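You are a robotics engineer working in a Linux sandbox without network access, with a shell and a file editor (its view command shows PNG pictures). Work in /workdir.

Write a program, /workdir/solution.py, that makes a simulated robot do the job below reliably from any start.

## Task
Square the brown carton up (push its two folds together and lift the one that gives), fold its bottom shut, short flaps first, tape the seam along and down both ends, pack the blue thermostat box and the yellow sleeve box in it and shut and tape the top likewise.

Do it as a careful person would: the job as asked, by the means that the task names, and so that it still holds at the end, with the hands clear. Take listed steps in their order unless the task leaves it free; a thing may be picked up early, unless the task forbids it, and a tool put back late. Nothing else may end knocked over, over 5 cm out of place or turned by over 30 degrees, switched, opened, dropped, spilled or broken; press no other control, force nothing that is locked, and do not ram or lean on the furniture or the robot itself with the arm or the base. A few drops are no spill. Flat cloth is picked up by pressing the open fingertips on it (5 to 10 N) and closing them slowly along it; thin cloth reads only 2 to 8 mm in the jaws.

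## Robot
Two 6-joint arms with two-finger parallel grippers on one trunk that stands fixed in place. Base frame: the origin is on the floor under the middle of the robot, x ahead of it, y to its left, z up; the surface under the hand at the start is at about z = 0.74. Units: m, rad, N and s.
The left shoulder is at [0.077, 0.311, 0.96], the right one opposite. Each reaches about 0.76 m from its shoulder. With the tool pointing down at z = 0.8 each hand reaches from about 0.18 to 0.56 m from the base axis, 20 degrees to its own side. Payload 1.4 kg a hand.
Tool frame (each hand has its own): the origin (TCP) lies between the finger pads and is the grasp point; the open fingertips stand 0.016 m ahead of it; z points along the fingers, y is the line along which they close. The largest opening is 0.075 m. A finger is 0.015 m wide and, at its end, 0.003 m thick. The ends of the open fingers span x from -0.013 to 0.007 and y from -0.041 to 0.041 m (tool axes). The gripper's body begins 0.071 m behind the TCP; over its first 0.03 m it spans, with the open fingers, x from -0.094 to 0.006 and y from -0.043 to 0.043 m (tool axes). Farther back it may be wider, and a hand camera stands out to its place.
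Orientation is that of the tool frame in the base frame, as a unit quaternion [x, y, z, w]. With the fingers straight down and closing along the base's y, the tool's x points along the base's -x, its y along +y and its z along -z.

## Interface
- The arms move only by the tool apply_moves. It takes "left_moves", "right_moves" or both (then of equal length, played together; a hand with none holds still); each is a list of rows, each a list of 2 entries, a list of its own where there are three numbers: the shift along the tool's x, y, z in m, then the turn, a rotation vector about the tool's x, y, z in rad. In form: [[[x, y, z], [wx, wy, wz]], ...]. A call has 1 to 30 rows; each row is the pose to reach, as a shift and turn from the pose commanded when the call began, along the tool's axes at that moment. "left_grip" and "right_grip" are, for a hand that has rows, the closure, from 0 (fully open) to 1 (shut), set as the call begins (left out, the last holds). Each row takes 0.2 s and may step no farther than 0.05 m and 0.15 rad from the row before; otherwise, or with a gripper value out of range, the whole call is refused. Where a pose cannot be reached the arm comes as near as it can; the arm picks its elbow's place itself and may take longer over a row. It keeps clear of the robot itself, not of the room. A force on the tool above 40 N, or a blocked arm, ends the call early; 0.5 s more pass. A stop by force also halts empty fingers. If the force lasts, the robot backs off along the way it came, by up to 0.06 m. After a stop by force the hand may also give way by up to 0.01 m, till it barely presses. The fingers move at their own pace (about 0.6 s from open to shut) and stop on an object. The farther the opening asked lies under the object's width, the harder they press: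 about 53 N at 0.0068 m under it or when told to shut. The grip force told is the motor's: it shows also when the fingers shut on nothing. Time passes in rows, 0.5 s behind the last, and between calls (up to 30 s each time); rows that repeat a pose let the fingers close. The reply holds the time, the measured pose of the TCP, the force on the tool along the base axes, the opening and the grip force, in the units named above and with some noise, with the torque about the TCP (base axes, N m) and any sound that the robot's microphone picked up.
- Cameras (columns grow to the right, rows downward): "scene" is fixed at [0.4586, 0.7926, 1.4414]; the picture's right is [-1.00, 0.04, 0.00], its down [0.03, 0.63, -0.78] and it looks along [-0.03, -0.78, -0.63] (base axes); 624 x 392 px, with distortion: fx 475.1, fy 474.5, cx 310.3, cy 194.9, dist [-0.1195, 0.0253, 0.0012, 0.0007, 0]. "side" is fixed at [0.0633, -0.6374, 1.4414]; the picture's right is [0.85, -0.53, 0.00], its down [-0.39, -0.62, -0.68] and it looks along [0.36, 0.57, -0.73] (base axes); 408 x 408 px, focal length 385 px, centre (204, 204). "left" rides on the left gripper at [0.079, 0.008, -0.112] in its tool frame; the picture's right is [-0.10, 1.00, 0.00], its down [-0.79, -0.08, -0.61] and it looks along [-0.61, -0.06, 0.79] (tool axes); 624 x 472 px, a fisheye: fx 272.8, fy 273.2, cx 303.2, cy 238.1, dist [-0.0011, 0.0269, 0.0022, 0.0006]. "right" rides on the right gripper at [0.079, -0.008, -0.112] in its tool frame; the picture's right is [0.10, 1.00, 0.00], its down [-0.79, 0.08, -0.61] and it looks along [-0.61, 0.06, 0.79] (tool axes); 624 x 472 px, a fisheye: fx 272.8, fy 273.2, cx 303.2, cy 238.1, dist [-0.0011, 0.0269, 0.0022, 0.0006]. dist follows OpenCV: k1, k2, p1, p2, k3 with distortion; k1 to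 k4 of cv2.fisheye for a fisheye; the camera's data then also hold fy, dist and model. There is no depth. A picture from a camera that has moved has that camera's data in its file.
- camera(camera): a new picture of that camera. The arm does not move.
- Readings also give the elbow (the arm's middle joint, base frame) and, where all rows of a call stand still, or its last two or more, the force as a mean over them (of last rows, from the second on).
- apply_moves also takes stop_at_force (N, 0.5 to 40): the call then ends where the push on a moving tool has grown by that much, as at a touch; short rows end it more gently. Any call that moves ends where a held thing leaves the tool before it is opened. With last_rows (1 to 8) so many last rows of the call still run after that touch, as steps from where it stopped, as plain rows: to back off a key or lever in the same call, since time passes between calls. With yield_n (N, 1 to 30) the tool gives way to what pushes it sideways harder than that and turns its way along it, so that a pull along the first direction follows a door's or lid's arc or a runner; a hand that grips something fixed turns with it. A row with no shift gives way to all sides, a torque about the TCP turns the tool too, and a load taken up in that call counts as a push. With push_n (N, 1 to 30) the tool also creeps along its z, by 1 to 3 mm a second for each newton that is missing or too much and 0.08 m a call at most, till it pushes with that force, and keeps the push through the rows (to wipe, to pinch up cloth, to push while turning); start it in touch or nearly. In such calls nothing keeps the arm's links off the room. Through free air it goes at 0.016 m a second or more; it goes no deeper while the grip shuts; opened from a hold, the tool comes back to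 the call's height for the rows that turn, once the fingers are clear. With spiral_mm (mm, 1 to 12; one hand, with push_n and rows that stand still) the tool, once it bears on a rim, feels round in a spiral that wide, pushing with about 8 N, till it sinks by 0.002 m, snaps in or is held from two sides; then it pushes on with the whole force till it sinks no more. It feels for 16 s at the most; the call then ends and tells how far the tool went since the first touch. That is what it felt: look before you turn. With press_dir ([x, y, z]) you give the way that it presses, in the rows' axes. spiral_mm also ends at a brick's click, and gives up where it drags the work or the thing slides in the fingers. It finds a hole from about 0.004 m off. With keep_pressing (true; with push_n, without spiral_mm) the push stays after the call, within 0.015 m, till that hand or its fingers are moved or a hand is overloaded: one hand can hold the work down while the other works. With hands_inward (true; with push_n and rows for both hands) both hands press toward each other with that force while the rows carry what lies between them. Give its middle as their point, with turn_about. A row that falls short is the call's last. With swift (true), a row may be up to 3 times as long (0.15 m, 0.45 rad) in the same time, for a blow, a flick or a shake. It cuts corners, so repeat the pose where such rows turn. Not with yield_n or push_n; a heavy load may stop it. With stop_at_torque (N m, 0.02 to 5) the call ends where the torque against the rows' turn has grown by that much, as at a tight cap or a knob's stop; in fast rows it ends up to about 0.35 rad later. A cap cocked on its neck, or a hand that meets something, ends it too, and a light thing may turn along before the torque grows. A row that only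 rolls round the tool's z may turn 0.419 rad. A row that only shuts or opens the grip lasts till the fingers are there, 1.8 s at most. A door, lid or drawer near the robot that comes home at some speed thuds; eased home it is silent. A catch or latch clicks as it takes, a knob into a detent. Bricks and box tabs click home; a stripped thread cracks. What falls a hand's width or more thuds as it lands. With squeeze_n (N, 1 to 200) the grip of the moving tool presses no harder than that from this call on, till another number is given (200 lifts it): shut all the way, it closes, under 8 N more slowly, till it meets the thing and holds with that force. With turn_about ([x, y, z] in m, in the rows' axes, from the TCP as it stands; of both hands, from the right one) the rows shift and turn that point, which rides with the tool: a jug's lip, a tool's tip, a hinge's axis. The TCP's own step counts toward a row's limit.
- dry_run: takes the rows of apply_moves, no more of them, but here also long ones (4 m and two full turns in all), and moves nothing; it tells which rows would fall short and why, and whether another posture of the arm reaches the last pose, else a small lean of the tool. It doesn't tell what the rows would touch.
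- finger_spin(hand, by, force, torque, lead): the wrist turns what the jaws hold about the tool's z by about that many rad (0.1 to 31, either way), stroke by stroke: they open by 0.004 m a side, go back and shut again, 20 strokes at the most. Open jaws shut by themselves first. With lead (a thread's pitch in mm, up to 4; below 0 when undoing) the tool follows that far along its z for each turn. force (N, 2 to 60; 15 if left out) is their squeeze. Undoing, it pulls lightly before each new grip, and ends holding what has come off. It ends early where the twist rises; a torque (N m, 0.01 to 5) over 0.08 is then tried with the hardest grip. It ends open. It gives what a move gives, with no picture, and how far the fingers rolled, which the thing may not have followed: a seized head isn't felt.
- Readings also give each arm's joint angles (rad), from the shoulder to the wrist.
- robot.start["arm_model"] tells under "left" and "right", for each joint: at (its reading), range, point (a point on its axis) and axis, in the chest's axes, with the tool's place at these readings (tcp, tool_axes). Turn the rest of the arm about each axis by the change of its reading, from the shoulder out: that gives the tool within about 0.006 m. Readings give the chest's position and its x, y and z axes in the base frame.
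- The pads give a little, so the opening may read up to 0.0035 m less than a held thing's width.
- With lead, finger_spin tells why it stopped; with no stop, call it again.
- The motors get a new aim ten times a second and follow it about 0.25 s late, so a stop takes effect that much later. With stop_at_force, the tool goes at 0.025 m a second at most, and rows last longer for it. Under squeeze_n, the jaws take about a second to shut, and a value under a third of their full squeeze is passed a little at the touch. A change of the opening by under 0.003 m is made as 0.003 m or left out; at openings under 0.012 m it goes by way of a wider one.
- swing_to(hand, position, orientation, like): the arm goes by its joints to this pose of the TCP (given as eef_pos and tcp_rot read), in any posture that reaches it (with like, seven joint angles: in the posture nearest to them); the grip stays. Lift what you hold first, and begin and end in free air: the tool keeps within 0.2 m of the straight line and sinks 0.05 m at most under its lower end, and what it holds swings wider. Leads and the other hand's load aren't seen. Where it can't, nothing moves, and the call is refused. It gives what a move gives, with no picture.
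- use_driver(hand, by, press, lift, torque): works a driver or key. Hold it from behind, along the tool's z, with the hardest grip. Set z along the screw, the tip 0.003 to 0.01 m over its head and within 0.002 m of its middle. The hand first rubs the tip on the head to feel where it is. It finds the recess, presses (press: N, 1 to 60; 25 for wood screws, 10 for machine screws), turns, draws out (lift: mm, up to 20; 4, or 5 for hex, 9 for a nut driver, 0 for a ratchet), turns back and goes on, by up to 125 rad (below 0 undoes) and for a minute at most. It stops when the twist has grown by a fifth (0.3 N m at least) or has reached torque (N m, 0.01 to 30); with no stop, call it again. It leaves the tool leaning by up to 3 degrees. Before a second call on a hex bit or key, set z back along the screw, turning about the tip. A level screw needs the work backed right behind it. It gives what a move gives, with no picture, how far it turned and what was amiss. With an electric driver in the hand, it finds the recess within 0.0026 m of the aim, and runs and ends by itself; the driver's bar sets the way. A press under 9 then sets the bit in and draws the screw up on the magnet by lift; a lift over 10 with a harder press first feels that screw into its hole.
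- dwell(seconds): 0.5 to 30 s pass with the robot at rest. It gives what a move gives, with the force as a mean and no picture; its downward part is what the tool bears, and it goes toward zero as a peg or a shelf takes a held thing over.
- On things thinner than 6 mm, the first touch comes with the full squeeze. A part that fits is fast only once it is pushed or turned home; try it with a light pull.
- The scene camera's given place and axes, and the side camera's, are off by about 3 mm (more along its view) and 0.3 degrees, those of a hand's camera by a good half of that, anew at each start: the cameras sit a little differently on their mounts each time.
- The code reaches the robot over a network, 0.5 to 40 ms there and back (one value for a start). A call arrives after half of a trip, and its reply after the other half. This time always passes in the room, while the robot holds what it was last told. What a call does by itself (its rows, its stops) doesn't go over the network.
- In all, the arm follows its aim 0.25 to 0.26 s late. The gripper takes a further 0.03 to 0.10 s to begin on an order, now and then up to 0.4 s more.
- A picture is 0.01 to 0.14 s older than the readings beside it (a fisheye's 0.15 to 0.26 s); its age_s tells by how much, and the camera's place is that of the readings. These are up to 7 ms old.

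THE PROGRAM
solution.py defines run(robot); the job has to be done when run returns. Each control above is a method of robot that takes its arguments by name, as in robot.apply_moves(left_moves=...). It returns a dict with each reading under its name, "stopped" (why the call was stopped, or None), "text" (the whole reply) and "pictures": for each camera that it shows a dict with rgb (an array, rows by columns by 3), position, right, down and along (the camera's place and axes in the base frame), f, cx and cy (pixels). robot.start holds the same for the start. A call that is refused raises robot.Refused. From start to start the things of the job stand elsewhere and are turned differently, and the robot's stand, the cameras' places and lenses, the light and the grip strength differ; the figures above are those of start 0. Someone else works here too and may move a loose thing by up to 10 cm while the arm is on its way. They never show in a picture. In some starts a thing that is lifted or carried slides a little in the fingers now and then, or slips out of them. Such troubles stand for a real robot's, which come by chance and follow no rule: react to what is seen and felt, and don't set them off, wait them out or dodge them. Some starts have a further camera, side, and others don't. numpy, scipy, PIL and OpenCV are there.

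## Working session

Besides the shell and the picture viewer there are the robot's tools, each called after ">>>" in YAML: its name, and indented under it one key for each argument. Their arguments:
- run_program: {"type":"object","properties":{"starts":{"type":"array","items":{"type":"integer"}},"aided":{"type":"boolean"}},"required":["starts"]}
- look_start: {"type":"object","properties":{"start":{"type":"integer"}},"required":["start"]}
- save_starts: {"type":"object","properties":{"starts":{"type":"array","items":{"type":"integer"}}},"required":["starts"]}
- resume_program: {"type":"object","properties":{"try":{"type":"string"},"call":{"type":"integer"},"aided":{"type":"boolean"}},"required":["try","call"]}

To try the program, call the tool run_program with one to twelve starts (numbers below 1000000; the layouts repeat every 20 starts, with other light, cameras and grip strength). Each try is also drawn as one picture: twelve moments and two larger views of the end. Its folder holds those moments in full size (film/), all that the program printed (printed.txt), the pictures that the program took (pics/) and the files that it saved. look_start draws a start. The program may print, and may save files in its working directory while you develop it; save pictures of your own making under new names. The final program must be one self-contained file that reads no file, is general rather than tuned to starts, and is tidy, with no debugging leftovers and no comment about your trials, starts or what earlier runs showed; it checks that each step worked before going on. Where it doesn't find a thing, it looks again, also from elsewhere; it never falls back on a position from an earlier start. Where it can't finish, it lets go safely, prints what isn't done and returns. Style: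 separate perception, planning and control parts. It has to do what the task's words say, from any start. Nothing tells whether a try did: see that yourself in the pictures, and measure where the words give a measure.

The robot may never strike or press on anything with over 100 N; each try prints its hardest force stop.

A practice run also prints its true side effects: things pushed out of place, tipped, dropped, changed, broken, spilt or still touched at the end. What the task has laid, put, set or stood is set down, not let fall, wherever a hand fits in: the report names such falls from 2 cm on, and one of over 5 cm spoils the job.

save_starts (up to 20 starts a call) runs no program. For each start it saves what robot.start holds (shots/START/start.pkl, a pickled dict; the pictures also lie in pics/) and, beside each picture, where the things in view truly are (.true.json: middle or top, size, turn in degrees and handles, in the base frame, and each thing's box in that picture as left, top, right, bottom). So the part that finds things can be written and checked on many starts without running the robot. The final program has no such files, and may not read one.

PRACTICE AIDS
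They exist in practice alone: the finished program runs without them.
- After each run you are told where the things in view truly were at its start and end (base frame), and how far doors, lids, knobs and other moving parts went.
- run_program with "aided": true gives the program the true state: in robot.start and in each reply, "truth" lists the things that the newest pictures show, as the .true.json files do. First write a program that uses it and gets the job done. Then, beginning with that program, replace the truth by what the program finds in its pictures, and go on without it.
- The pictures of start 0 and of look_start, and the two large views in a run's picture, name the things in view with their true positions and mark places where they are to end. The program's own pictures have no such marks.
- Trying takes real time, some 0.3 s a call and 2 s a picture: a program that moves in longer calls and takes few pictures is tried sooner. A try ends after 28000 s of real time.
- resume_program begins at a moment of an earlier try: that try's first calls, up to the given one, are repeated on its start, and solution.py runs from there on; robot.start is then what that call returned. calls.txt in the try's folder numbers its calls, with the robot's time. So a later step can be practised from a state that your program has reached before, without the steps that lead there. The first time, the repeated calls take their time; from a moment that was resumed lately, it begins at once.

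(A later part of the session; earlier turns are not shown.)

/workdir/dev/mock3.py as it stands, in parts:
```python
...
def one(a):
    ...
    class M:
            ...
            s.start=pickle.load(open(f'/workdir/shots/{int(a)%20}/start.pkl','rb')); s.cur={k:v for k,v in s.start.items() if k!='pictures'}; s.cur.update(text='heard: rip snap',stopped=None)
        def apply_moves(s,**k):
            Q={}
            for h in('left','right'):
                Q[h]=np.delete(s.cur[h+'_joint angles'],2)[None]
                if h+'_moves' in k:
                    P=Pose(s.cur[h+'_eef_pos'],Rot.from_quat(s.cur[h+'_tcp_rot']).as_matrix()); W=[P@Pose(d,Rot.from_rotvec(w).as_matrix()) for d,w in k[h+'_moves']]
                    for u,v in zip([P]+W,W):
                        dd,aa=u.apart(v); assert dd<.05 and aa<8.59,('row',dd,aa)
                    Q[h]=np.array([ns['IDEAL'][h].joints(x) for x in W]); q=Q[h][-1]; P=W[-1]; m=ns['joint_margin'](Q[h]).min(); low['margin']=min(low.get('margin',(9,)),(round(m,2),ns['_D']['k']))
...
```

```bash
cd /workdir && cat src/i_flaps.py; cat src/y_run.py
```

```text
# ---------------------------------------------------------------------------------------------
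# Steps: flaps
# ---------------------------------------------------------------------------------------------

def crease_short_flaps(cell):
    """Gives the short flaps a first bend. Once they lean inward, they keep the carton square."""
    bring_to_hand(cell)
    carton, ways = cell.approach("carton", plan_creasing)
    if abs(carton.wall - 90) > 8:
        raise Trouble("the carton has not stayed square")
    cell.expect(carton.but(wall=90.0, left=48.0, right=48.0))
    cell.body.move(step=0.009, rest=2, **ways)
    carton = cell.look("carton")
    if min(carton.left, carton.right) < BENT:
        raise Trouble("the short flaps have not been creased")


def fold_short_flaps(cell):
    """Folds the short flaps and leaves the right hand lying across them."""
    carton, ways = cell.approach("carton", plan_short_flaps)
    cell.expect(carton.but(left=90.0, right=90.0))
    cell.engaged.add("right")
    cell.body.move(step=0.007, rest=2, **ways)
    tell('bar') #dev
    if cell.body.pose("right").p[2] > ways["right"][-1].p[2] + 0.02:
        raise Trouble("the short flaps have not gone down")
    cell.alternatives = []


def take_long_flap(cell, hand):
    """Grips the hand's long flap. Returns the poses that crease it, and the hand's pitch."""
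    _, (way, pitch) = cell.approach("carton", plan_long_flap, hand, grip=0)
    cell.body.move(step=0.01, **{hand: way[:2]})
    if not pinch_card(cell, hand):
        raise Trouble(f"the {LONG_FLAP[hand]} flap is not between the fingers")
    return way[2:], pitch


def bend_flap(cell, hand, way, rest=2, lag=8):
    """Rolls a hand with its flap. A flap that jams holds it back and pries the fingers apart."""
    cell.body.move(step=0.01, turn=5, rest=rest, **{hand: way})
    if not 0.0012 < cell.body.opening[hand] < 0.008 or cell.body.lag(hand)[1] > lag:
        raise Trouble(f"the {LONG_FLAP[hand]} flap has jammed or slipped out of the fingers")


def crease_long_flap(cell, hand, way):
    cell.expect(cell.things["carton"].but(**{LONG_FLAP[hand]: CREASED}))
    bend_flap(cell, hand, way[:-2], rest=4, lag=18)
    tell('down') #dev
    bend_flap(cell, hand, way[-2:], rest=0)
    cell.alternatives = []


def carry(cell, place, pitch):
    """Slides the carton to a place by its near flap, which the left hand holds."""
    carton = cell.things["carton"]
    start, end = (flap_grip(c, "left", CREASED, pitch) for c in (carton, carton.at(place)))
    cell.expect(carton.at(place))
    cell.body.move(step=0.012, turn=3, rest=3, left=[start.raised(0.004), end.raised(0.004), end])


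def fold_flaps(cell):
    """Folds the short flaps, creases the long ones over them, and brings the carton to where its
    seam can be taped."""
    body = cell.body
    bring_to_hand(cell)
    if cell.things["carton"].near < BENT:
        fold_short_flaps(cell)
    way, pitch = take_long_flap(cell, "left")
    bend_flap(cell, "left", way[:2])
    if "right" in cell.engaged:
        bar = body.pose("right")
        body.move(step=0.015, right=[bar.raised(0.02), bar.backed(0.12).raised(0.02)])
        cell.engaged.discard("right")
    crease_long_flap(cell, "left", way[2:])
    crease_long_flap(cell, "right", take_long_flap(cell, "right")[0])
    release_card(cell, "right")
    tell('far up') #dev
    cell.rest("right")
    carry(cell, taping_place(cell, pitch), pitch)
    release_card(cell, "left")
    tell('carried') #dev
    rim = cell.things["carton"].rim
    cell.go_to_view("right", rim.p, rim @ [-0.03, -0.27, 0.13])
    carton = cell.look("carton")
    if min(carton.near, carton.far) < BENT:
        raise Trouble("the long flaps have not been creased")


# ---------------------------------------------------------------------------------------------
# The job: its order, and what is done when a step fails
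# ---------------------------------------------------------------------------------------------

def back_off(cell, hand):
    """Draws a hand back, as far as may be along its fingers, until it is clear of everything."""
    body = cell.body
    if hand in cell.engaged and body.opening[hand] > 0.0012:
        with suppress(Trouble):
            release_card(cell, hand)
    cell.engaged.discard(hand)
    room, bare_room = cell.room(hand), cell.room(hand)
    bare_room.blocks = []
    for _ in range(8):
        if room.gap(body.q[hand]) > 0.012:
            return
        pose = body.pose(hand)
        ways = [pose.backed(0.035).raised(0.005), pose.backed(0.02).raised(0.02), pose.raised(0.03)]
        if cell.held[hand] and cell.held[hand].name == "tape gun":
            ways.reverse()
        body.move(step=0.012, **{hand: [choose(
            ways, lambda way: ease({hand: bare_room}, {hand: [way]}), "draw back", 0.008, -1)]})


def free_hands(cell):
    """Breaks off what the hands are doing. They let the carton go and set down what they hold."""
    cell.body.adrift.update(HANDS)
    for hand in HANDS:
        if cell.held[hand] and not holds(cell, hand):
            cell.lost[cell.held[hand].name] = hand
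            let_go(cell, hand, 0.5)
    for hand in HANDS:
        with suppress(Stopped):
            cell.body.relax(hand)
    for hand in HANDS[::-1]:
        with suppress(Trouble):
            back_off(cell, hand)
    for hand in HANDS:
        if cell.held[hand] and cell.taken_from[hand].p[2] > TABLE + CARD:
            cell.taken_from[hand] = on_table(*SLOTS[0])
        if cell.held[hand]:
            put(cell, hand, cell.taken_from[hand])


def find_lost(cell, name, hand):
    thing, found = cell.things[name], None
    cell.unknown = [UNKNOWN]
    if name in BOXES and cell.things["carton"].upright:
        go_over_carton(cell, 0.12)
        found = find_inside(cell, thing)
    cell.things[name] = found or cell.seek(thing.fallen(), (hand,), 0.2, 180)
    cell.unknown = []


def recover(cell):
    """Frees the hands and finds out how things stand. If they were at work on the carton, they keep
    off all of the space that it may fill until it has been seen again."""
    cartons = [thing for thing in cell.alternatives if thing.name == "carton"]
    touched = bool(cell.engaged or cartons)
    if touched:
        cell.expect(cell.things["carton"].sprung(), *cell.alternatives)
        cell.unknown = [carton.hull() for carton in cartons + [cell.things["carton"]]]
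    free_hands(cell)
    if touched:
        cell.rest(*HANDS)
        cell.look("carton")
        cell.unknown = []
    for name in list(cell.lost):
        find_lost(cell, name, cell.lost[name])
        del cell.lost[name]


def clear_hands(cell):
    cell.rest(*HANDS)


JOB = {"finding the things": [survey, calibrate, find_things],
       "squaring the carton up": [clear_the_table, slide_into_place, square_up, stand_bottom_up],
       "folding the bottom shut": [crease_short_flaps, fold_flaps],
       "taping the bottom": [tape_seam],
       "packing the boxes": [turn_over, pack],
       "folding the top shut": [crease_short_flaps, fold_flaps],
       "taping the top": [tape_seam],
       "putting the tape gun back": [put_gun_back],
       "taking the hands clear": [clear_hands]}
ATTEMPTS = 6


def do_step(cell, step):
    for attempt in range(ATTEMPTS):
        try:
            if attempt:
                recover(cell)
            return step(cell)
        except Trouble as trouble:
            log('!! retry', trouble) #dev
            if attempt == ATTEMPTS - 1:
                raise


def lay_down_here(cell):
    """Sets what could not be taken to its place down right under the hand."""
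    for hand in filter(cell.held.get, HANDS):
        base = cell.body.pose(hand) @ cell.held[hand].base
        set_down(cell, hand, on_table(*base.p[:2], base.yaw))


def give_up(cell):
    """Leaves the table as safe and tidy as it still can be."""
    for step in (free_hands, lay_down_here, recover, put_gun_back, free_hands, clear_hands):
        with suppress(Exception):
            step(cell)


def run(robot):
    cell, to_do = Cell(robot), list(JOB)
    try:
        while to_do:
            for step in JOB[to_do[0]]:
                do_step(cell, step)
            del to_do[0]
    except Exception as error:
        print(f"Stopped: {error}. Not done: {', '.join(to_do)}.")
        give_up(cell)
```

```bash
cd /workdir && sed -n 290,460p runs/103_start4004/calls.txt | tr '\n' ';' | sed 's/apply_moves/m/g;s/camera/c/g'; ls runs/103_start4004/pics | tail -70 | tr '\n' ' '; cat dev/build.sh; cat dev/probe_text.py
```

```text
290 550.9 s m;291 550.9 s c;292 551.0 s c;293 554.8 s m;294 557.9 s m;295 560.5 s m;296 562.1 s m;297 563.0 s m;298 563.9 s m;299 568.6 s m;300 568.7 s c;301 568.7 s c;302 568.8 s c;303 569.0 s c;304 571.9 s m;305 571.9 s c;306 572.0 s c;307 572.0 s c;308 573.5 s m;309 577.5 s m;310 577.5 s c;311 577.6 s c;312 581.4 s m;313 584.5 s m;314 586.1 s m;315 590.6 s m;316 590.7 s c;317 590.7 s c;318 590.8 s c;319 591.0 s c;320 596.0 s m;321 597.5 s m;322 601.4 s m;323 601.5 s c;324 603.0 s m;325 609.4 s m;326 609.4 s c;327 609.4 s c;328 613.2 s m;329 616.6 s m;330 618.1 s m;331 624.6 s m;332 624.6 s c;333 624.6 s c;334 624.7 s c;335 624.9 s c;336 629.3 s m;337 631.2 s m;338 634.6 s m;339 634.6 s c;340 639.2 s m;341 643.0 s m;342 643.0 s c;343 643.0 s c;344 643.1 s c;345 647.1 s m;346 648.0 s m;347 649.0 s m;348 650.3 s m;349 651.6 s m;350 653.0 s m;351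 654.4 s m;352 658.5 s m;353 662.1 s m;354 662.1 s c;355 662.1 s c;356 662.2 s c;357 666.5 s m;358 670.1 s m;359 670.1 s c;360 670.1 s c;361 670.2 s c;362 674.2 s m;363 675.2 s m;364 676.1 s m;365 677.4 s m;366 678.8 s m;367 680.3 s m;368 681.9 s m;369 686.0 s m;370 689.6 s m;371 689.6 s c;372 689.7 s c;373 689.7 s c;374 694.0 s m;375 697.6 s m;376 697.6 s c;377 697.6 s c;378 697.7 s c;379 701.7 s m;380 702.6 s m;381 703.6 s m;382 704.9 s m;383 706.2 s m;384 707.6 s m;385 708.9 s m;386 713.1 s m;387 716.7 s m;388 716.8 s c;389 716.8 s c;390 716.9 s c;391 721.2 s m;392 724.8 s m;393 724.8 s c;394 724.8 s c;395 724.9 s c;396 728.9 s m;397 729.8 s m;398 730.8 s m;399 732.1 s m;400 733.4 s m;401 734.8 s m;402 736.1 s m;403 740.3 s m;404 743.9 s m;405 743.9 s c;406 743.9 s c;407 744.0 s c;408 748.3 s m;409 751.8 s m;410 751.9 s c;411 751.9 s c;412 752.0 s c;413 755.9 s m;414 756.9 s m;415 757.8 s m;416 759.1 s m;417 760.5 s m;418 761.8 s m;419 763.2 s m;420 767.3 s m;421 770.9 s m;422 770.9 s c;423 771.0 s c;424 771.0 s c;425 775.3 s m;426 778.9 s m;427 778.9 s c;428 778.9 s c;429 779.0 s c;430 783.0 s m;431 783.9 s m;432 784.8 s m;433 785.8 s m;434 786.7 s m;435 788.1 s m;436 789.4 s m;437 790.8 s m;438 792.1 s m;439 796.3 s m;440 799.8 s m;441 799.9 s c;442 799.9 s c;443 800.0 s c;444 804.9 s m;445 804.9 s c;446 804.9 s c;447 808.8 s m;448 811.1 s m;449 814.8 s m;450 814.9 s c;451 816.5 s m;452 817.6 s m;453 819.4 s m;454 821.1 s m;455 821.1 s c;456 821.2 s c;457 822.2 s m;458 823.1 s m;459 826.5 s m;384_scene.json 384_scene.png 385_left.json 385_left.png 386_right.json 386_right.png 396_scene.json 396_scene.png 397_left.json 397_left.png 398_right.json 398_right.png 401_scene.json 401_scene.png 402_left.json 402_left.png 403_right.json 403_right.png 413_scene.json 413_scene.png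 414_left.json 414_left.png 415_right.json 415_right.png 418_scene.json 418_scene.png 419_left.json 419_left.png 420_right.json 420_right.png 430_scene.json 430_scene.png 431_left.json 431_left.png 432_right.json 432_right.png 435_scene.json 435_scene.png 436_left.json 436_left.png 437_right.json 437_right.png 447_scene.json 447_scene.png 448_left.json 448_left.png 449_right.json 449_right.png 452_scene.json 452_scene.png 453_left.json 453_left.png 454_right.json 454_right.png 466_scene.json 466_scene.png 467_left.json 467_left.png 468_right.json 468_right.png 470_scene.json 470_scene.png 471_right.json 471_right.png 475_right.json 475_right.png 480_scene.json 480_scene.png 481_right.json 481_right.png #!/bin/bash
# build.sh [last step or -] [step rundirs...]  -> development build (resumes at that step in whichever run matches)
cd /workdir; L=${1:--}; [ "$L" = - ] && L=None; S=$2; shift; shift
( cat src/[a-z]_*.py; echo "LAST=$L"; if [ -n "$S" ]; then echo "RESUME=('$*'.split(),$S)"; for d in $*; do echo $d $(grep "== step $S " runs/$d/log.txt) >&2; done; else echo "RESUME=None"; fi ) > solution.py
def run(robot):
    print('\n'.join(l for l in robot.start['text'].split('\n') if not l.startswith(('chest','left_elbow','right_elbow','left_tcp','right_tcp')) and 'ruly' not in l and 'truth' not in l)[:1100])
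    for c in ('scene','left','right'): robot.camera(camera=c)
    raise SystemExit('probe only')
```

```bash
cd /workdir && cat src/h_carton.py; cat src/e_ways.py
```

```text
# ---------------------------------------------------------------------------------------------
# Steps: squaring the carton up, moving it and turning it over
# ---------------------------------------------------------------------------------------------

def slide_into_place(cell):
    """Drags the flat carton, with a fingertip of each hand, to where it can be worked on."""
    body, goal = cell.body, flat_place(cell)
    for allowed in (0.02, 0.025, 0.035):
        if cell.things["carton"].moved_from(goal) < allowed:
            return
        _, ways = cell.approach("carton", plan_sliding, goal)
        cell.expect(goal)
        body.move(step=0.012, rest=2, **{hand: way[:3] for hand, way in ways.items()})
        body.move(step=0.012, rest=2, **{hand: way[3:-2] for hand, way in ways.items()})
        body.move(rest=3, **{hand: way[-2:] for hand, way in ways.items()})
        cell.look("carton")
    if cell.things["carton"].moved_from(goal) > 0.04:
        raise Trouble("the flat carton does not slide")


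def feel_for_table(cell):
    """Sets the fingertips on the table beside the folds. Returns the carton and its folds."""
    body, (carton, folds) = cell.body, cell.approach("carton", plan_opening)
    beside = folds.chord(carton.wall) * Y + [0, -0.018, 0.0042]
    touches = {"left": folds.left(out=0.018, down=2), "right": folds.edge("right", beside, -2 * Z)}
    body.move(step=0.012, rest=3, **{hand: [p, p.raised(-0.005)] for hand, p in touches.items()})
    folds.lag = {hand: body.pose(hand).p[2] - pose.p[2] for hand, pose in touches.items()}
    log('lag', folds.lag) #dev
    if max(folds.lag.values()) > 0.005:
        body.move(rest=2, **{hand: [pose.raised(0.06)] for hand, pose in touches.items()})
        for name in [*BOXES, "tape gun"]:
            cell.look(name)
        raise Trouble("something lies in the way beside the carton")
    return carton, folds


def close_in_on_folds(cell, folds, wall):
    """The right fingertip tries over again until it bears at just the height of its fold. A hand
    that presses on the table reads 3 mm lower than it is."""
    body, height, lack = cell.body, folds.right(wall).p[2] + 0.003, 0.0015
    body.move(step=0.005, left=[folds.left(0, 0.01, 1)])
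    for _ in range(4):
        folds.lag["right"] += np.clip(lack, -0.0025, 0.0025)
        body.move(step=0.005, rest=2, left=[folds.left(0, 0.002, 2)],
                  right=[folds.right(wall, out=0.018), folds.right(wall, out=0.008)])
        body.move(step=0.005, rest=2, **folds.squeezing([wall], 6))
        lack = height - body.pose("right").p[2]
        log('@@ lack', lack * 1e3) #dev
        if abs(lack) < 0.0012:
            return


def open_carton(cell):
    """Pushes the flat carton's two folds together and lifts the right one as it gives."""
    flat, folds = feel_for_table(cell)
    body, wall, rest = cell.body, 40, flat.wall
    cell.expect(flat, flat.sheared(25.0, "near"))
    close_in_on_folds(cell, folds, flat.wall)
    with suppress(Stopped):
        body.move(step=0.008, rest=2, **folds.squeezing(np.linspace(flat.wall, wall, 6), 8))
        for push in (11, 14, 17, 20, 24):
            if folds.outside(wall, body.pose("right")) > 0.008:
                body.move(step=0.004, rest=3, **folds.squeezing([wall], push))
    tell('half'); log(folds.outside(wall, body.pose("right"))) #dev
    opened = cell.measure([flat.sheared(wall, "near")], cell.eyes.take("scene", *HANDS), 0.01, 5)
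    if opened and opened.wall > 25:
        body.move(step=0.015, **folds.squeezing(np.linspace(wall, 85, 6), 3))
        wall, rest = 85, 36.0
    body.move(step=0.02, **folds.squeezing(np.linspace(wall, rest - 2, 6), 1))
    body.move(rest=2, left=[folds.left(out=0.025).raised(0.02)],
              right=[folds.right(rest, out=0.03), folds.right(rest, out=0.04).raised(0.02)])
    cell.expect(flat.sheared(max(rest, 10.0), "near"))
    cell.look("carton")


def crease_walls(cell):
    """Takes the raised fold on until the walls are bent well past square, since they spring back.
    The left fingertip keeps the carton from sliding until the wall leans over it. The right jaws
    give way as the fold widens between them."""
    body, (carton, folds) = cell.body, cell.approach("carton", plan_creasing_walls)
    cell.expect(carton.sheared(64.0, "near"))
    body.grip(["right"], AJAR, squeeze=14, rows=3)
    way_in = [folds.astride(carton.wall, out=out).raised(up)
              for out, up in ((0.05, 0.02), (0.014, 0.007))]
    body.move(step=0.01,
              left=[folds.left(out=0.02).raised(0.012), folds.left(out=0.008), folds.left(down=3)],
              right=way_in + [folds.astride(wall, 2) for wall in np.linspace(carton.wall, 110, 8)])
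    tell('110') #dev
    body.move(step=0.008, rest=4, right=[folds.astride(wall, 3) for wall in (117, 124, 131)],
              left=[folds.left(out=out).raised(0.4 * out) for out in (0, 0.015, 0.06)])
    tell('far') #dev
    body.move(step=0.02, rest=2, left=[folds.left(out=0.1).raised(0.08)],
              right=[folds.astride(wall) for wall in np.linspace(132, 58, 8)]
              + [folds.astride(58).backed(0.06)])
    cell.look("carton")


def make_room_for_folds(cell):
    clear_the_table(cell)
    if cell.things["carton"].moved_from(flat_place(cell)) > 0.04:
        slide_into_place(cell)
    if not out_of_the_way(cell.things["tape gun"].base):
        lay_gun_ready(cell)


def square_up(cell):
    """Walls that spring back far have not been bent enough to stay square."""
    for wanted in (60, 58, 55, 52):
        if cell.things["carton"].wall < 5:
            make_room_for_folds(cell)
        if cell.things["carton"].wall < 15:
            open_carton(cell)
        if cell.things["carton"].wall >= 15:
            crease_walls(cell)
        if cell.things["carton"].wall > wanted:
            return
    raise Trouble("the carton has not opened")


def pinch_card(cell, hand):
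    """Shuts a hand on a flap. Returns whether it has it."""
    cell.engaged.add(hand)
    cell.body.grip([hand], 1, rows=6)
    return 0.0012 < cell.body.opening[hand] < 0.012


def release_card(cell, hand):
    """Opens a hand on a flap and draws it off along its fingers."""
    body = cell.body
    pose = body.pose(hand)
    body.move(grip=AJAR, rest=3, **{hand: [pose]})
    body.move(step=0.012, rest=2, **{hand: [pose.backed(0.06)]})
    cell.engaged.discard(hand)


def stand_up(cell):
    """Takes the lying carton by its upper flap and stands it on its far end. The hand holds on."""
    body = cell.body
    _, (goal, way) = cell.approach("carton", plan_standing_up, grip=0)
    body.move(step=0.01, right=way[:3])
    if not pinch_card(cell, "right"):
        raise Trouble("the upper flap is not between the fingers")
    cell.expect(goal)
    body.move(step=0.012, turn=2.5, right=way[3:], rest=3)
    body.relax("right")
    tell('stood') #dev


def draw_into_place(cell):
    """Takes the standing carton by its far flap and slides it into its place. The hand holds on."""
    _, (goal, way) = cell.approach("carton", plan_drawing_in, grip=0)
    cell.body.move(step=0.01, right=way[:2])
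    if not pinch_card(cell, "right"):
        raise Trouble("the far flap is not between the fingers")
    cell.expect(goal)
    cell.body.move(step=0.01, turn=2.5, rest=3, right=way[2:])


def true_up(cell):
    """While the right hand holds the far flap, the left fingertip pushes the near wall along until
    the carton stays square."""
    body, (carton, style) = cell.body, cell.approach("carton", plan_truing, eyes=HANDS)
    for goal in (96.0, 100.0, 108.0, 116.0):
        if carton.wall > 95:
            back = carton.base.R[:, 1] * WIDTH * cos(carton.wall)
            cell.expect(carton.sheared(90.0, "near"))
            body.move(step=0.006, rest=2, right=[body.pose("right").shifted(back)])
        elif carton.wall < 86:
            cell.expect(carton.sheared(90.0, "far"))
            body.move(step=0.01, rest=3, left=truing_way(carton, goal, style))
            tell(f'pushed {goal:.0f}') #dev
            way_back = truing_way(carton.sheared(75, "far"), goal, style)[::-1]
            body.move(step=0.012, rest=2, left=way_back)
        else:
            break
        carton = cell.look("carton")
    release_card(cell, "right")
    tell('free') #dev
    if abs(carton.wall - 90) > 8:
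        raise Trouble("the carton does not stay square")


def stand_bottom_up(cell):
    (stand_up if cell.things["carton"].lying else draw_into_place)(cell)
    true_up(cell)


def squeeze_along(cell, plan, goal, *arguments, others=()):
    """Takes the carton between two fingertips to a goal. Returns what it has become, which may
    also be one of the others."""
    body, (_, ways) = cell.body, cell.approach("carton", plan, goal, *arguments)
    cell.expect(goal, *others)
    body.move(step=0.006, rest=2, **{hand: way[:3] for hand, way in ways.items()})
    body.move(step=0.01, turn=3, rest=2, **{hand: way[3:-2] for hand, way in ways.items()})
    tell('rolled') #dev
    body.move(step=0.008, rest=2, **{hand: way[-2:] for hand, way in ways.items()})
    return cell.look("carton")


def shift(cell, **place):
    """Slides the upright carton to a place, unless it is about there."""
    goal = drawn_back(cell, cell.things["carton"].but(**place))
    if goal.moved_from(cell.things["carton"]) > 0.025:
        squeeze_along(cell, plan_shifting, goal)


def bring_to_hand(cell):
    """Sees to it that the carton stands square, and where its flaps can be folded."""
    carton, place = cell.things["carton"], STANDING_PLACES[0]
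    if carton.upright:
        shift(cell, **PACKING_PLACE)
    elif carton.near > BENT:
        shift(cell, x=place.x, y=place.y, yaw=place.yaw)
    elif abs(carton.wall - 90) > 8 or carton.moved_from(place) > 0.045:
        cell.rest("left")
        stand_bottom_up(cell)


def turn_over(cell):
    """Rolls the carton from its top flaps onto its side, and from there onto its taped bottom."""
    carton = cell.things["carton"]
    lying = drawn_back(cell, Carton(lying=True, under=90.0, x=0.43, y=-0.05))
    upright = drawn_back(cell, Carton(under=90.0, x=0.42, y=-0.05))
    goal = drawn_back(cell, upright.but(**PACKING_PLACE))
    if carton.under < 45:
        carton = squeeze_along(cell, plan_rolling, lying, lying, [-0.04, 0, -0.009],
                               [0.04, 0, 0.009], others=[upright])
    if carton.lying:
        carton = squeeze_along(cell, plan_rolling, goal, upright, [0, 0, 0.033], [0, 0, 0.033])
    if not carton.upright:
        raise Trouble("the carton has not rolled over")


# ---------------------------------------------------------------------------------------------
# Planning: the hands' ways for loose things
# ---------------------------------------------------------------------------------------------

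def from_first(ways):
    """A plan whose stances are the first poses of the hands' ways."""
    return {hand: way[0] for hand, way in ways.items()}, ways


def possible(plan, *arguments):
    with suppress(Trouble):
        plan(*arguments)
        return True
    return False


def tip_at(point, R):
    """The tool's pose with its fingertips at a point."""
    return Pose(point - R @ FINGERTIP, R)


def pressing(point, R, force):
    return Press(tip_at(point, R), force, point)


def hover(pose, height=0.035):
    """The pose from which a grasp is reached, and by which it is left."""
    return pose.backed(0.035).raised(height)


def grasp_ease(rooms, hand, pose):
    return ease(rooms, {hand: [pose, hover(pose, 0.01)]})


def plan_taking(cell, thing, hand, plan, *arguments):
    """plan(cell, thing, hand, *arguments) gives a grasp, as the tool's pose in the thing's frame,
    and the details of where the thing is to go."""
    grasp, details = plan(cell, thing, hand, *arguments)
    return {hand: hover(thing.base @ grasp)}, (grasp, details)


SLOTS = [(x, 0.205, yaw) for x in (0.335, 0.495) for yaw in (0, 180)]
HANDOVERS = [(x, y, yaw + turn) for x, y, yaw, turn in product(
    (0.42, 0.36, 0.48), (0.0, -0.04), (0, 30, 60, -30), (0, 180))]


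def in_slot(box):
    return abs(wrap(box.yaw, 180)) < 12 and any(np.hypot(box.x - x, box.y - y) < 0.02
                                                for x, y, _ in SLOTS)


def clear_places(cell, thing, spots):
    """Those of the spots (x, y, yaw) at which a thing would lie clear of all others, as poses."""
    bulk = thing.base.inv() @ np.vstack([block.spheres()[:, :3] for block in thing.solids()])
    return [place for place in (on_table(*spot) for spot in spots) if not any(
        block.distance(place @ bulk).min() < 0.03 for block in cell.obstacles(thing.name))]


def plan_move(cell, thing, hand, spots):
    """A grasp and a place, at one of the spots, with which this hand can move a thing."""
    rooms = cell.rooms(thing.name, opening=OPEN)
    clear = clear_places(cell, thing, sorted(spots, key=lambda spot: abs(spot[0] - thing.x) > 0.09))

    def ratings(grasp):
        return [min(grasp_ease(rooms, hand, place @ grasp), 0.015) for place in clear]

    def rate(grasp):
        rating = grasp_ease(rooms, hand, thing.base @ grasp)
        return min(rating, max(ratings(grasp), default=-1)) if rating > 0 else rating

    grasp = choose(thing.grasps(), rate, f"move the {thing.name}", 0.015, 0.006)
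    return grasp, clear[np.argmax(ratings(grasp))]


def plan_laying_flat(cell, thing, hand):
    """A grasp, and the poses that tip a thing over a long edge."""
    rooms = cell.rooms(thing.name, opening=OPEN)

    def way(grasp, y):
        edge = Pose(Y * y)
        poses = [thing.base @ edge @ Pose(0.002 * Z, rx(-np.sign(y) * angle)) @ edge.inv() @ grasp
                 for angle in (0, 16, 32, 48)]
        return poses + [poses[-1].backed(0.05)]

    options = ((grasp, way(grasp, y)) for grasp in thing.grasps() for y in thing.tipping_edges())
    return choose(options, lambda o: ease(rooms, {hand: o[1]}), f"tip the {thing.name}", 0.012, 0)


def raking_way(block, out, dip):
    """A fingertip's poses that hook behind a block and draw it in."""
    R = frame(cos(dip) * out - sin(dip) * Z, -out)
    edge = np.min(block.half / (np.abs(out @ block.pose.R) + 1e-9))
    stages = ((0, 0.07), (0.03, 0.06), (0.03, 0.02), (-0.06, 0.02), (-0.055, 0.07))
    return [tip_at([*block.pose.p[:2], TABLE + z] + out * (edge + beyond), R)
            for beyond, z in stages]


def dragging_way(block, out, arm, dip, side):
    """The same with the fingertip pressed on its top, which the outstretched arm reaches sooner."""
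    top = block.pose @ (Z * block.half)
    ahead = unit((top - arm.base) * [1, 1, 0])
    R = frame(cos(dip) * ahead - sin(dip) * Z, side * np.cross(Z, ahead))
    end = top - 0.08 * out
    return [tip_at(top + 0.04 * Z, R), tip_at(top, R), pressing(top, R, -6 * Z),
            pressing(end, R, -6 * Z - 3 * out), tip_at(end, R), tip_at(end + 0.04 * Z, R)]


def plan_raking(cell, thing):
    rooms, blocks = cell.rooms(thing.name), thing.solids()
    x, y, _ = blocks[-1].pose.p
< truncated lines 346-502 >
...right")] * 7
    style = choose(product((-80, -65, -50), (35, 25, 45)),
                   lambda s: ease(rooms, {"left": truing_way(carton, 110, s), "right": held}),
                   "square the carton")
    return {"left": truing_way(carton, 90, style)[0]}, style


PACKING_PLACE = {"x": 0.365, "y": -0.005, "yaw": 20.0}


def between_tips(hand, pivot, yaw, pitch, force=0.0, out=0.0):
    """A fingertip on the carton's end wall, on the line along the seam through a pivot."""
    outward = rz(yaw) @ Y * SIDE[hand]
    R = rz(yaw) @ ry(-pitch) @ frame([0, -SIDE[hand], -1], -X)
    return pressing(pivot + outward * (LENGTH / 2 + 0.004 + out), R, -force * outward)


def squeezing_way(hand, stages):
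    """A hand's poses that squeeze the carton, take it through stages (pivot, yaw, pitch) and let
    it go."""
    way = [between_tips(hand, *stages[0], 0, out) for out in (0.035, 0.005)]
    for a, b in zip(stages, stages[1:]):
        way += [between_tips(hand, *[u + share * (v - u) for u, v in zip(a, b)], 7)
                for share in (0, 0.33, 0.67)]
    return way + [between_tips(hand, *stages[-1], force, out)
                  for force, out in ((7, 0), (0, 0.003), (0, 0.035))]


def plan_squeezing(cell, options):
    """Each hand picks its own from these lists of stages."""
    rooms = cell.rooms("carton")
    return from_first({hand: choose((squeezing_way(hand, stages) for stages in options),
                                    lambda way: ease(rooms, {hand: way}),
                                    "take the carton between them", 0.012) for hand in HANDS})


def plan_rolling(cell, carton, goal, landed, spot, goal_spot):
    """Takes the carton by a spot on the near side of its end walls, and rolls it a quarter turn
    away from the robot; its weight swings it the way that the hands turn. Then it is slid from
    where it has landed to its goal."""
    first, down, last = carton.pose @ spot, landed.pose @ goal_spot, goal.pose @ goal_spot
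    corners = (carton.hull().corners() - first) @ carton.base.R
    radius = np.hypot(corners[:, 0].max(), corners[:, 2].min())
    ready = np.array([np.clip(first[0], 0.365, 0.39), down[1], first[2]])
    high = np.array([down[0] - 0.42 * radius, down[1], TABLE + radius + 0.01])
    return plan_squeezing(cell, [
        [(first, carton.yaw, pitch), (ready, 0, 52 - spared), (high, 0, 20), (high, 0, spared - 12),
         ((high + down) / 2 + 0.005 * Z, 0, spared - 12), (down, 0, spared - 12),
         (last, goal.yaw, 5)]
        for spared in (0, 4, 8) for pitch in (52 - spared, 38, 24, 10)])


def plan_shifting(cell, carton, goal):
    return plan_squeezing(cell, [[(c.pose @ [0, 0, 0.015], c.yaw, pitch) for c in (carton, goal)]
                                 for pitch in (10, 24, -5, 38, 52)])


# ---------------------------------------------------------------------------------------------
# Planning: flaps
# ---------------------------------------------------------------------------------------------

LONG_FLAP = {"left": "near", "right": "far"}
BENT, CREASED = 25.0, 44.0
BAR_REACH = 0.056
BAR_TIP, BAR_HEEL = np.array([-0.004, 0, 0.016]), np.array([-0.09, 0, -0.052])


def creasing_ways(carton, pitch):
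    """Both hands' poses that bend the short flaps in and let them up again. The fingers' sloping
    sides meet the flaps' edges and so press the carton down, which keeps it from shearing."""
    def on_flap(hand, bend):
        lean = np.interp(bend, (0, 30, 95), (-5, 5, 25))
        out = np.interp(bend, (0, 25), (0.009, 0.005))
        flap = carton.flap(hand, bend)
        R = carton.rim.R @ ry(-pitch) @ rx(-SIDE[hand] * lean) @ DOWN
        return pressing(flap @ [out, 0, 0.06], R, -flap.R[:, 0] * 3 * max(bend, 0) / 90)

    bends = (-22, -5, 10, 25, 40, 55, 70, 85, 98, 70, 45, 25)
    return {hand: [on_flap(hand, bend) for bend in bends] for hand in HANDS}


def plan_creasing(cell, carton):
    rooms, options = cell.rooms("carton"), (creasing_ways(carton, pitch) for pitch in (18, 25, 32))
    return from_first(choose(options, lambda o: ease(rooms, o), "crease the short flaps"))


def short_flap_ways(carton, azimuth):
    """The poses in which the right fingers' sloping edge, like a bar, comes down on the edge of the
    right flap, while the left fingertip tucks the left flap under it. Neither may slide on the
    card, which would drag the carton along."""
    rim = carton.rim

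    def tip(bend):
        flap = carton.flap("left", bend)
        point = flap @ [0.005, 0, 0.05] - 0.03 * rim.R[:, 0]
        return pressing(point, rim.R @ ry(-9) @ rx(-40) @ DOWN, -flap.R[:, 0] * 2.5 * bend / 90)

    def bar(bend, force):
        R = rim.R @ frame(heading(azimuth, 53), Z)
        edge = carton.flap("right", bend) @ [CARD / 2, 0, FLAP]
        pose = Pose(edge + rim.R @ [0.017, BAR_REACH + LENGTH / 2 - FLAP, 0] - R @ BAR_TIP, R)
        return Press(pose, -force * Z, pose @ ((BAR_TIP + BAR_HEEL) / 2))

    stages = np.arange(9)
    left = [tip(bend) for bend in np.interp(stages, (0, 4), (carton.left, 84))]
    right = [bar(carton.right + share * (90 - carton.right), 6 * share ** 2)
             for share in np.interp(stages, (2, 8), (0, 1))]
    return {"left": [tip(carton.left - 25), *left, left[-1].raised(0.015), left[-1].backed(0.08)],
            "right": [right[0].raised(0.025), *right, right[-1], right[-1]]}


def plan_short_flaps(cell, carton):
    rooms, what = cell.rooms("carton"), "fold the short flaps"
    options = (short_flap_ways(carton, azimuth) for azimuth in (90, 96, 85))
    return from_first(choose(options, lambda o: ease(rooms, o), what, 0.015, -0.02))


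def flap_grip(carton, hand, bend, pitch, lead=0, back=0.0):
    """The pose in which a hand holds its long flap by the end. With a lead, the hand is rolled
    ahead of the flap."""
    R = ry(-lead) @ frame([0, cos(pitch), -sin(pitch)], -SIDE[hand] * Z)
    return (carton.flap(LONG_FLAP[hand], bend) @ Pose([0, -0.092, 0.054], R)).backed(back)


def long_flap_way(carton, hand, pitch, lead):
    """Poses that take a long flap, crease it and bring it back to about where it will rest."""
    bend = getattr(carton, LONG_FLAP[hand])
    way = [flap_grip(carton, hand, bend, pitch, max(lead - bend, 0), back) for back in (0.05, 0)]
    return way + [flap_grip(carton, hand, max(further, bend), pitch)
                  for further in (25, 38, 52, 66, 82, 62, CREASED)]


def plan_long_flap(cell, carton, hand):
    bar = carton.rim.inv() @ cell.body.pose("right") @ BAR_TIP
    if "right" in cell.engaged and abs(bar[1] - BAR_REACH) > 0.02:
        raise Trouble("the short flaps are not both held down")
    wide, shut = cell.rooms("carton", opening=OPEN), cell.rooms("carton")
    pitches = (20, 15, 25, 10, 30, 5) if hand == "left" else (30, 35, 25, 40, 20, 45)
    way, pitch = choose(
        ((long_flap_way(carton, hand, pitch, lead), pitch)
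         for pitch, lead in product(pitches, (0, 15, 22))),
        lambda o: min(ease(wide, {hand: o[0][:2]}), ease(shut, {hand: o[0][2:]})),
        f"fold the {LONG_FLAP[hand]} flap", 0.018)
    return {hand: way[0]}, (way, pitch)


# ---------------------------------------------------------------------------------------------
# Planning: the tape gun and the tape
# ---------------------------------------------------------------------------------------------

# The gun is moved with the camera toward its handle's end, and used with it toward the nose.
MOVING_GRASPS = [Gun().grasp(dip) for dip in (62, 52, 42)]
WORKING_GRASP = Gun().grasp(76, camera=1, depth=0.005)
HANDLE_END = -0.125
GUN_SPOTS = list(product((0.42, 0.38), (-0.6, -0.55), (20, 45, -20)))
TURNING_SPOTS = [(0.385, -0.5, 14), (0.39, -0.56, -90)]
STOPOVERS = list(product((0.38,), (-0.55,), (-90, 90, -120, 120)))


def gun_ease(cell, places, grasps, hand="right"):
    rooms = cell.rooms("tape gun", opening=OPEN)
    return min(grasp_ease(rooms, hand, place @ grasp) for place, grasp in product(places, grasps))


def plan_gun_move(cell, gun, hand, place):
    return choose(MOVING_GRASPS, lambda grasp: gun_ease(cell, [gun.base, place], [grasp], hand),
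                  "move the tape gun", 0.01, -0.03), place


def plan_using_gun(_cell, gun, _hand):
    return WORKING_GRASP, gun.base


def plan_turning_over(cell, gun, hand):
    """A grasp, and the poses that lift the gun, roll it by half a turn and lower it again."""
    def way(grasp, roll):
        up = [gun.base @ grasp.shifted([x, 0, z])
              for x, z in ((0, 0), (0, 0.1), (0.005, 0.18), (0.06, 0.235), (0.06, 0.26))]
        half_turn = [up[-1] @ Pose(R=rz(roll * share)) for share in (0.25, 0.5, 0.75)]
        return up + half_turn + [pose @ Pose(R=rz(roll)) for pose in up[::-1]]

    rooms = cell.rooms("tape gun", opening=OPEN)
    grasps = [gun.grasp(62, camera, HANDLE_END, 0) for camera in (-1, 1)]
    options = [(grasp, way(grasp, roll)) for grasp in grasps for roll in (180, -180)]
    return choose(options, lambda o: ease(rooms, {hand: o[1]}), "turn the tape gun over")


def out_of_the_way(place):
    """Whether the gun leaves room there for a hand beside the flat carton."""
    return (place @ ROLL)[1] < -0.545


def ready_place(cell, gun):
    """The nearest place where the hand can take the gun the way that it is used."""
    spots = product(np.arange(0.36, 0.5, 0.03), np.arange(-0.64, -0.5, 0.03), (35, 45, 55))
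    spots = sorted(spots, key=lambda s: np.hypot(s[0] - gun.x, s[1] - gun.y) + 0.001 * s[2])
    places = filter(out_of_the_way, clear_places(cell, gun, spots))
    grasps = [MOVING_GRASPS[0], WORKING_GRASP]
    return choose(places, lambda place: gun_ease(cell, [place], grasps), "turn the tape gun")


def home_place(cell):
    """Where the gun was found or, if that is at the end of the reach, a little nearer."""
    home = cell.homes["tape gun"]
    nearer = (home @ Pose(R=rz(-10))).shifted([-0.016, 0.016, 0])
    for share, wanted in ((0, 0.005), (0.5, 0.005), (1, -0.018)):
        if gun_ease(cell, [home.toward(nearer, share)], MOVING_GRASPS[:1]) > wanted:
            return home.toward(nearer, share)
    return home.toward(nearer, 1.5)


# The roller's path, as (along the seam, above the rim, lean of the gun, push along, push down).
END, TOP, DEPTH = LENGTH / 2 + CARD + 0.012, CARD / 2 + 0.012, 0.05
WAITING = (-END - 0.04, 0.02, 10, 0, 0)
ONTO_FIRST_END = [(-END - 0.025, -DEPTH, 10, 0, 0), (-END, -DEPTH, 10, 0, 0),
                  (-END, -DEPTH, 10, 5, 0)]
UP_FIRST_END = [(-END, -0.005, 10, 5, 0)]
FIRST_HALF = [(-END, 0.01, 10, 3, 0), (-0.113, 0.024, 10, 2, 0), (-0.097, 0.024, 10, 0, 0),
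              (-0.092, TOP, 10, 1, 4), (-0.04, TOP, 0, 1, 4), (0, TOP, -5, 1, 4)]
SECOND_HALF = [(0.04, TOP, 15, 0, 4), (0.095, TOP, 49, 0, 4), (0.105, TOP, 49, 0, 3),
               (0.117, TOP, 49, 0, 0), (END + 0.005, 0.006, 49, 0, 0),
               (END + 0.003, -0.013, 49, 0, 0), (END, -0.014, 49, -5, 0), (END, -DEPTH, 49, -5, 0)]
CUTTING = [(END, -DEPTH, 31, -4, 0)]
LEAVING = [(END + 0.02, -0.04, 27, 0, 0), (END + 0.025, 0, 12, 0, 0), (END + 0.02, 0.04, 3, 0, 0)]
NOSE_DOWN = np.array([[0, 0, -1.0], [0, -1, 0], [-1, 0, 0]])


def roller_way(carton, held, path):
    """The right hand's poses that take the roller of the gun it holds along a path."""
    rim, way = carton.rim, []
    for y, z, lean, along, down in path:
        R, roller = rim.R @ rx(-lean) @ NOSE_DOWN, rim @ [-0.003, y, z]
        pose = Pose(roller - R @ ROLLER, R) @ held.base.inv()
        way.append(Press(pose, rim.R @ [0, along, -down], roller))
    return way


def holding(carton, azimuth, height, force=0.0):
    """The left fingers' sloping edge across the seam, ahead of the roller."""
    R, point = carton.rim.R @ frame(heading(azimuth, 56), Z), carton.rim @ [0, 0.06, height]
    return Press(Pose(point - R @ (BAR_TIP + BAR_HEEL) / 2, R), -force * Z, point)


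def keeping(carton, azimuth, height, force=0.0):
    """The left fingertip on the far flap, beside the roller's path."""
    R = carton.rim.R @ frame(heading(azimuth, 47), Z)
    return pressing(carton.rim @ [0.056, 0.072, height], R, -force * Z)


def taping_styles(cell, carton):
    """How easy it is to tape a carton, and the best styles of holding and of keeping it."""
    held = Gun(origin=Pose()).at(WORKING_GRASP.inv())
    rooms = {"left": cell.room("left", ["carton"], 0.0, alone=True),
             "right": cell.room("right", ["carton"], 0.022, held, alone=True)}
    first = roller_way(carton, held, [WAITING, ONTO_FIRST_END[0], FIRST_HALF[-2]])
    last = roller_way(carton, held, [*SECOND_HALF[:2], SECOND_HALF[4], SECOND_HALF[-1], *LEAVING])
    hold = max((ease(rooms, {"right": first, "left": [holding(carton, style, height)
                                                      for height in (0.075, 0, 0)]}), style)
               for style in range(-163, -145, 3))
    keep = max((ease(rooms, {"right": last, "left": [keeping(carton, style, 0)]}), style)
               for style in range(-154, -133, 4))
    return min(hold[0], keep[0]), hold[1], keep[1]


def taping_place(cell, pitch):
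    carton = cell.things["carton"].but(near=CREASED, far=CREASED)
    rooms = cell.rooms("carton")

    def there(spot):
        return drawn_back(cell, carton.at(on_table(*spot)), 0.01)

    def rate(spot):
        leaving = [flap_grip(there(spot), "left", CREASED, pitch, back=back) for back in (0, 0.06)]
        return min(taping_styles(cell, there(spot))[0], ease(rooms, {"left": leaving}))

    spots = product((0.395, 0.41), (-0.1, -0.08, -0.12, -0.14), (39, 42, 36, 33, 30))
    return there(choose(spots, rate, "tape the carton", 0.019, -0.012)).base


def plan_holding(cell, carton):
    _, hold, keep = taping_styles(cell, carton)
    log('styles', _, hold, keep) #dev
    return {"left": holding(carton, hold, 0.085)}, (hold, keep)


# ---------------------------------------------------------------------------------------------
# Planning: packing
# ---------------------------------------------------------------------------------------------

def floor(cell):
    """The height of what the next box is set on."""
    return 2 * CARD + len(cell.packed) * BOX_SIZE[2]


def way_in(carton, height, across=0.0):
    """The left hand's poses down into the carton. It is as long as the carton, so it goes in
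    upright and along the seam."""
    return [carton.base @ Pose([across, -0.003, z], rz(-90) @ ry(-tilt) @ DOWN)
            for z, tilt in ((0.24, 14), (0.16, 5), (0.11, 0), (height, 0))]


def plan_going_in(_cell, carton):
    return from_first({"left": way_in(carton, 0.04)})


def plan_packing(cell, box, hand):
    """The plain grasp, which has to be free also when the carton stands ready beside the box."""
    rooms = cell.rooms(box.name, opening=OPEN)
    rooms[hand].blocks += drawn_back(cell, cell.things["carton"].but(**PACKING_PLACE)).solids()
    return choose(box.grasps((0,), (0,)), lambda grasp: ease(rooms, {hand: [box.base @ grasp]}),
                  f"take the {box.name}", least=0), None
```

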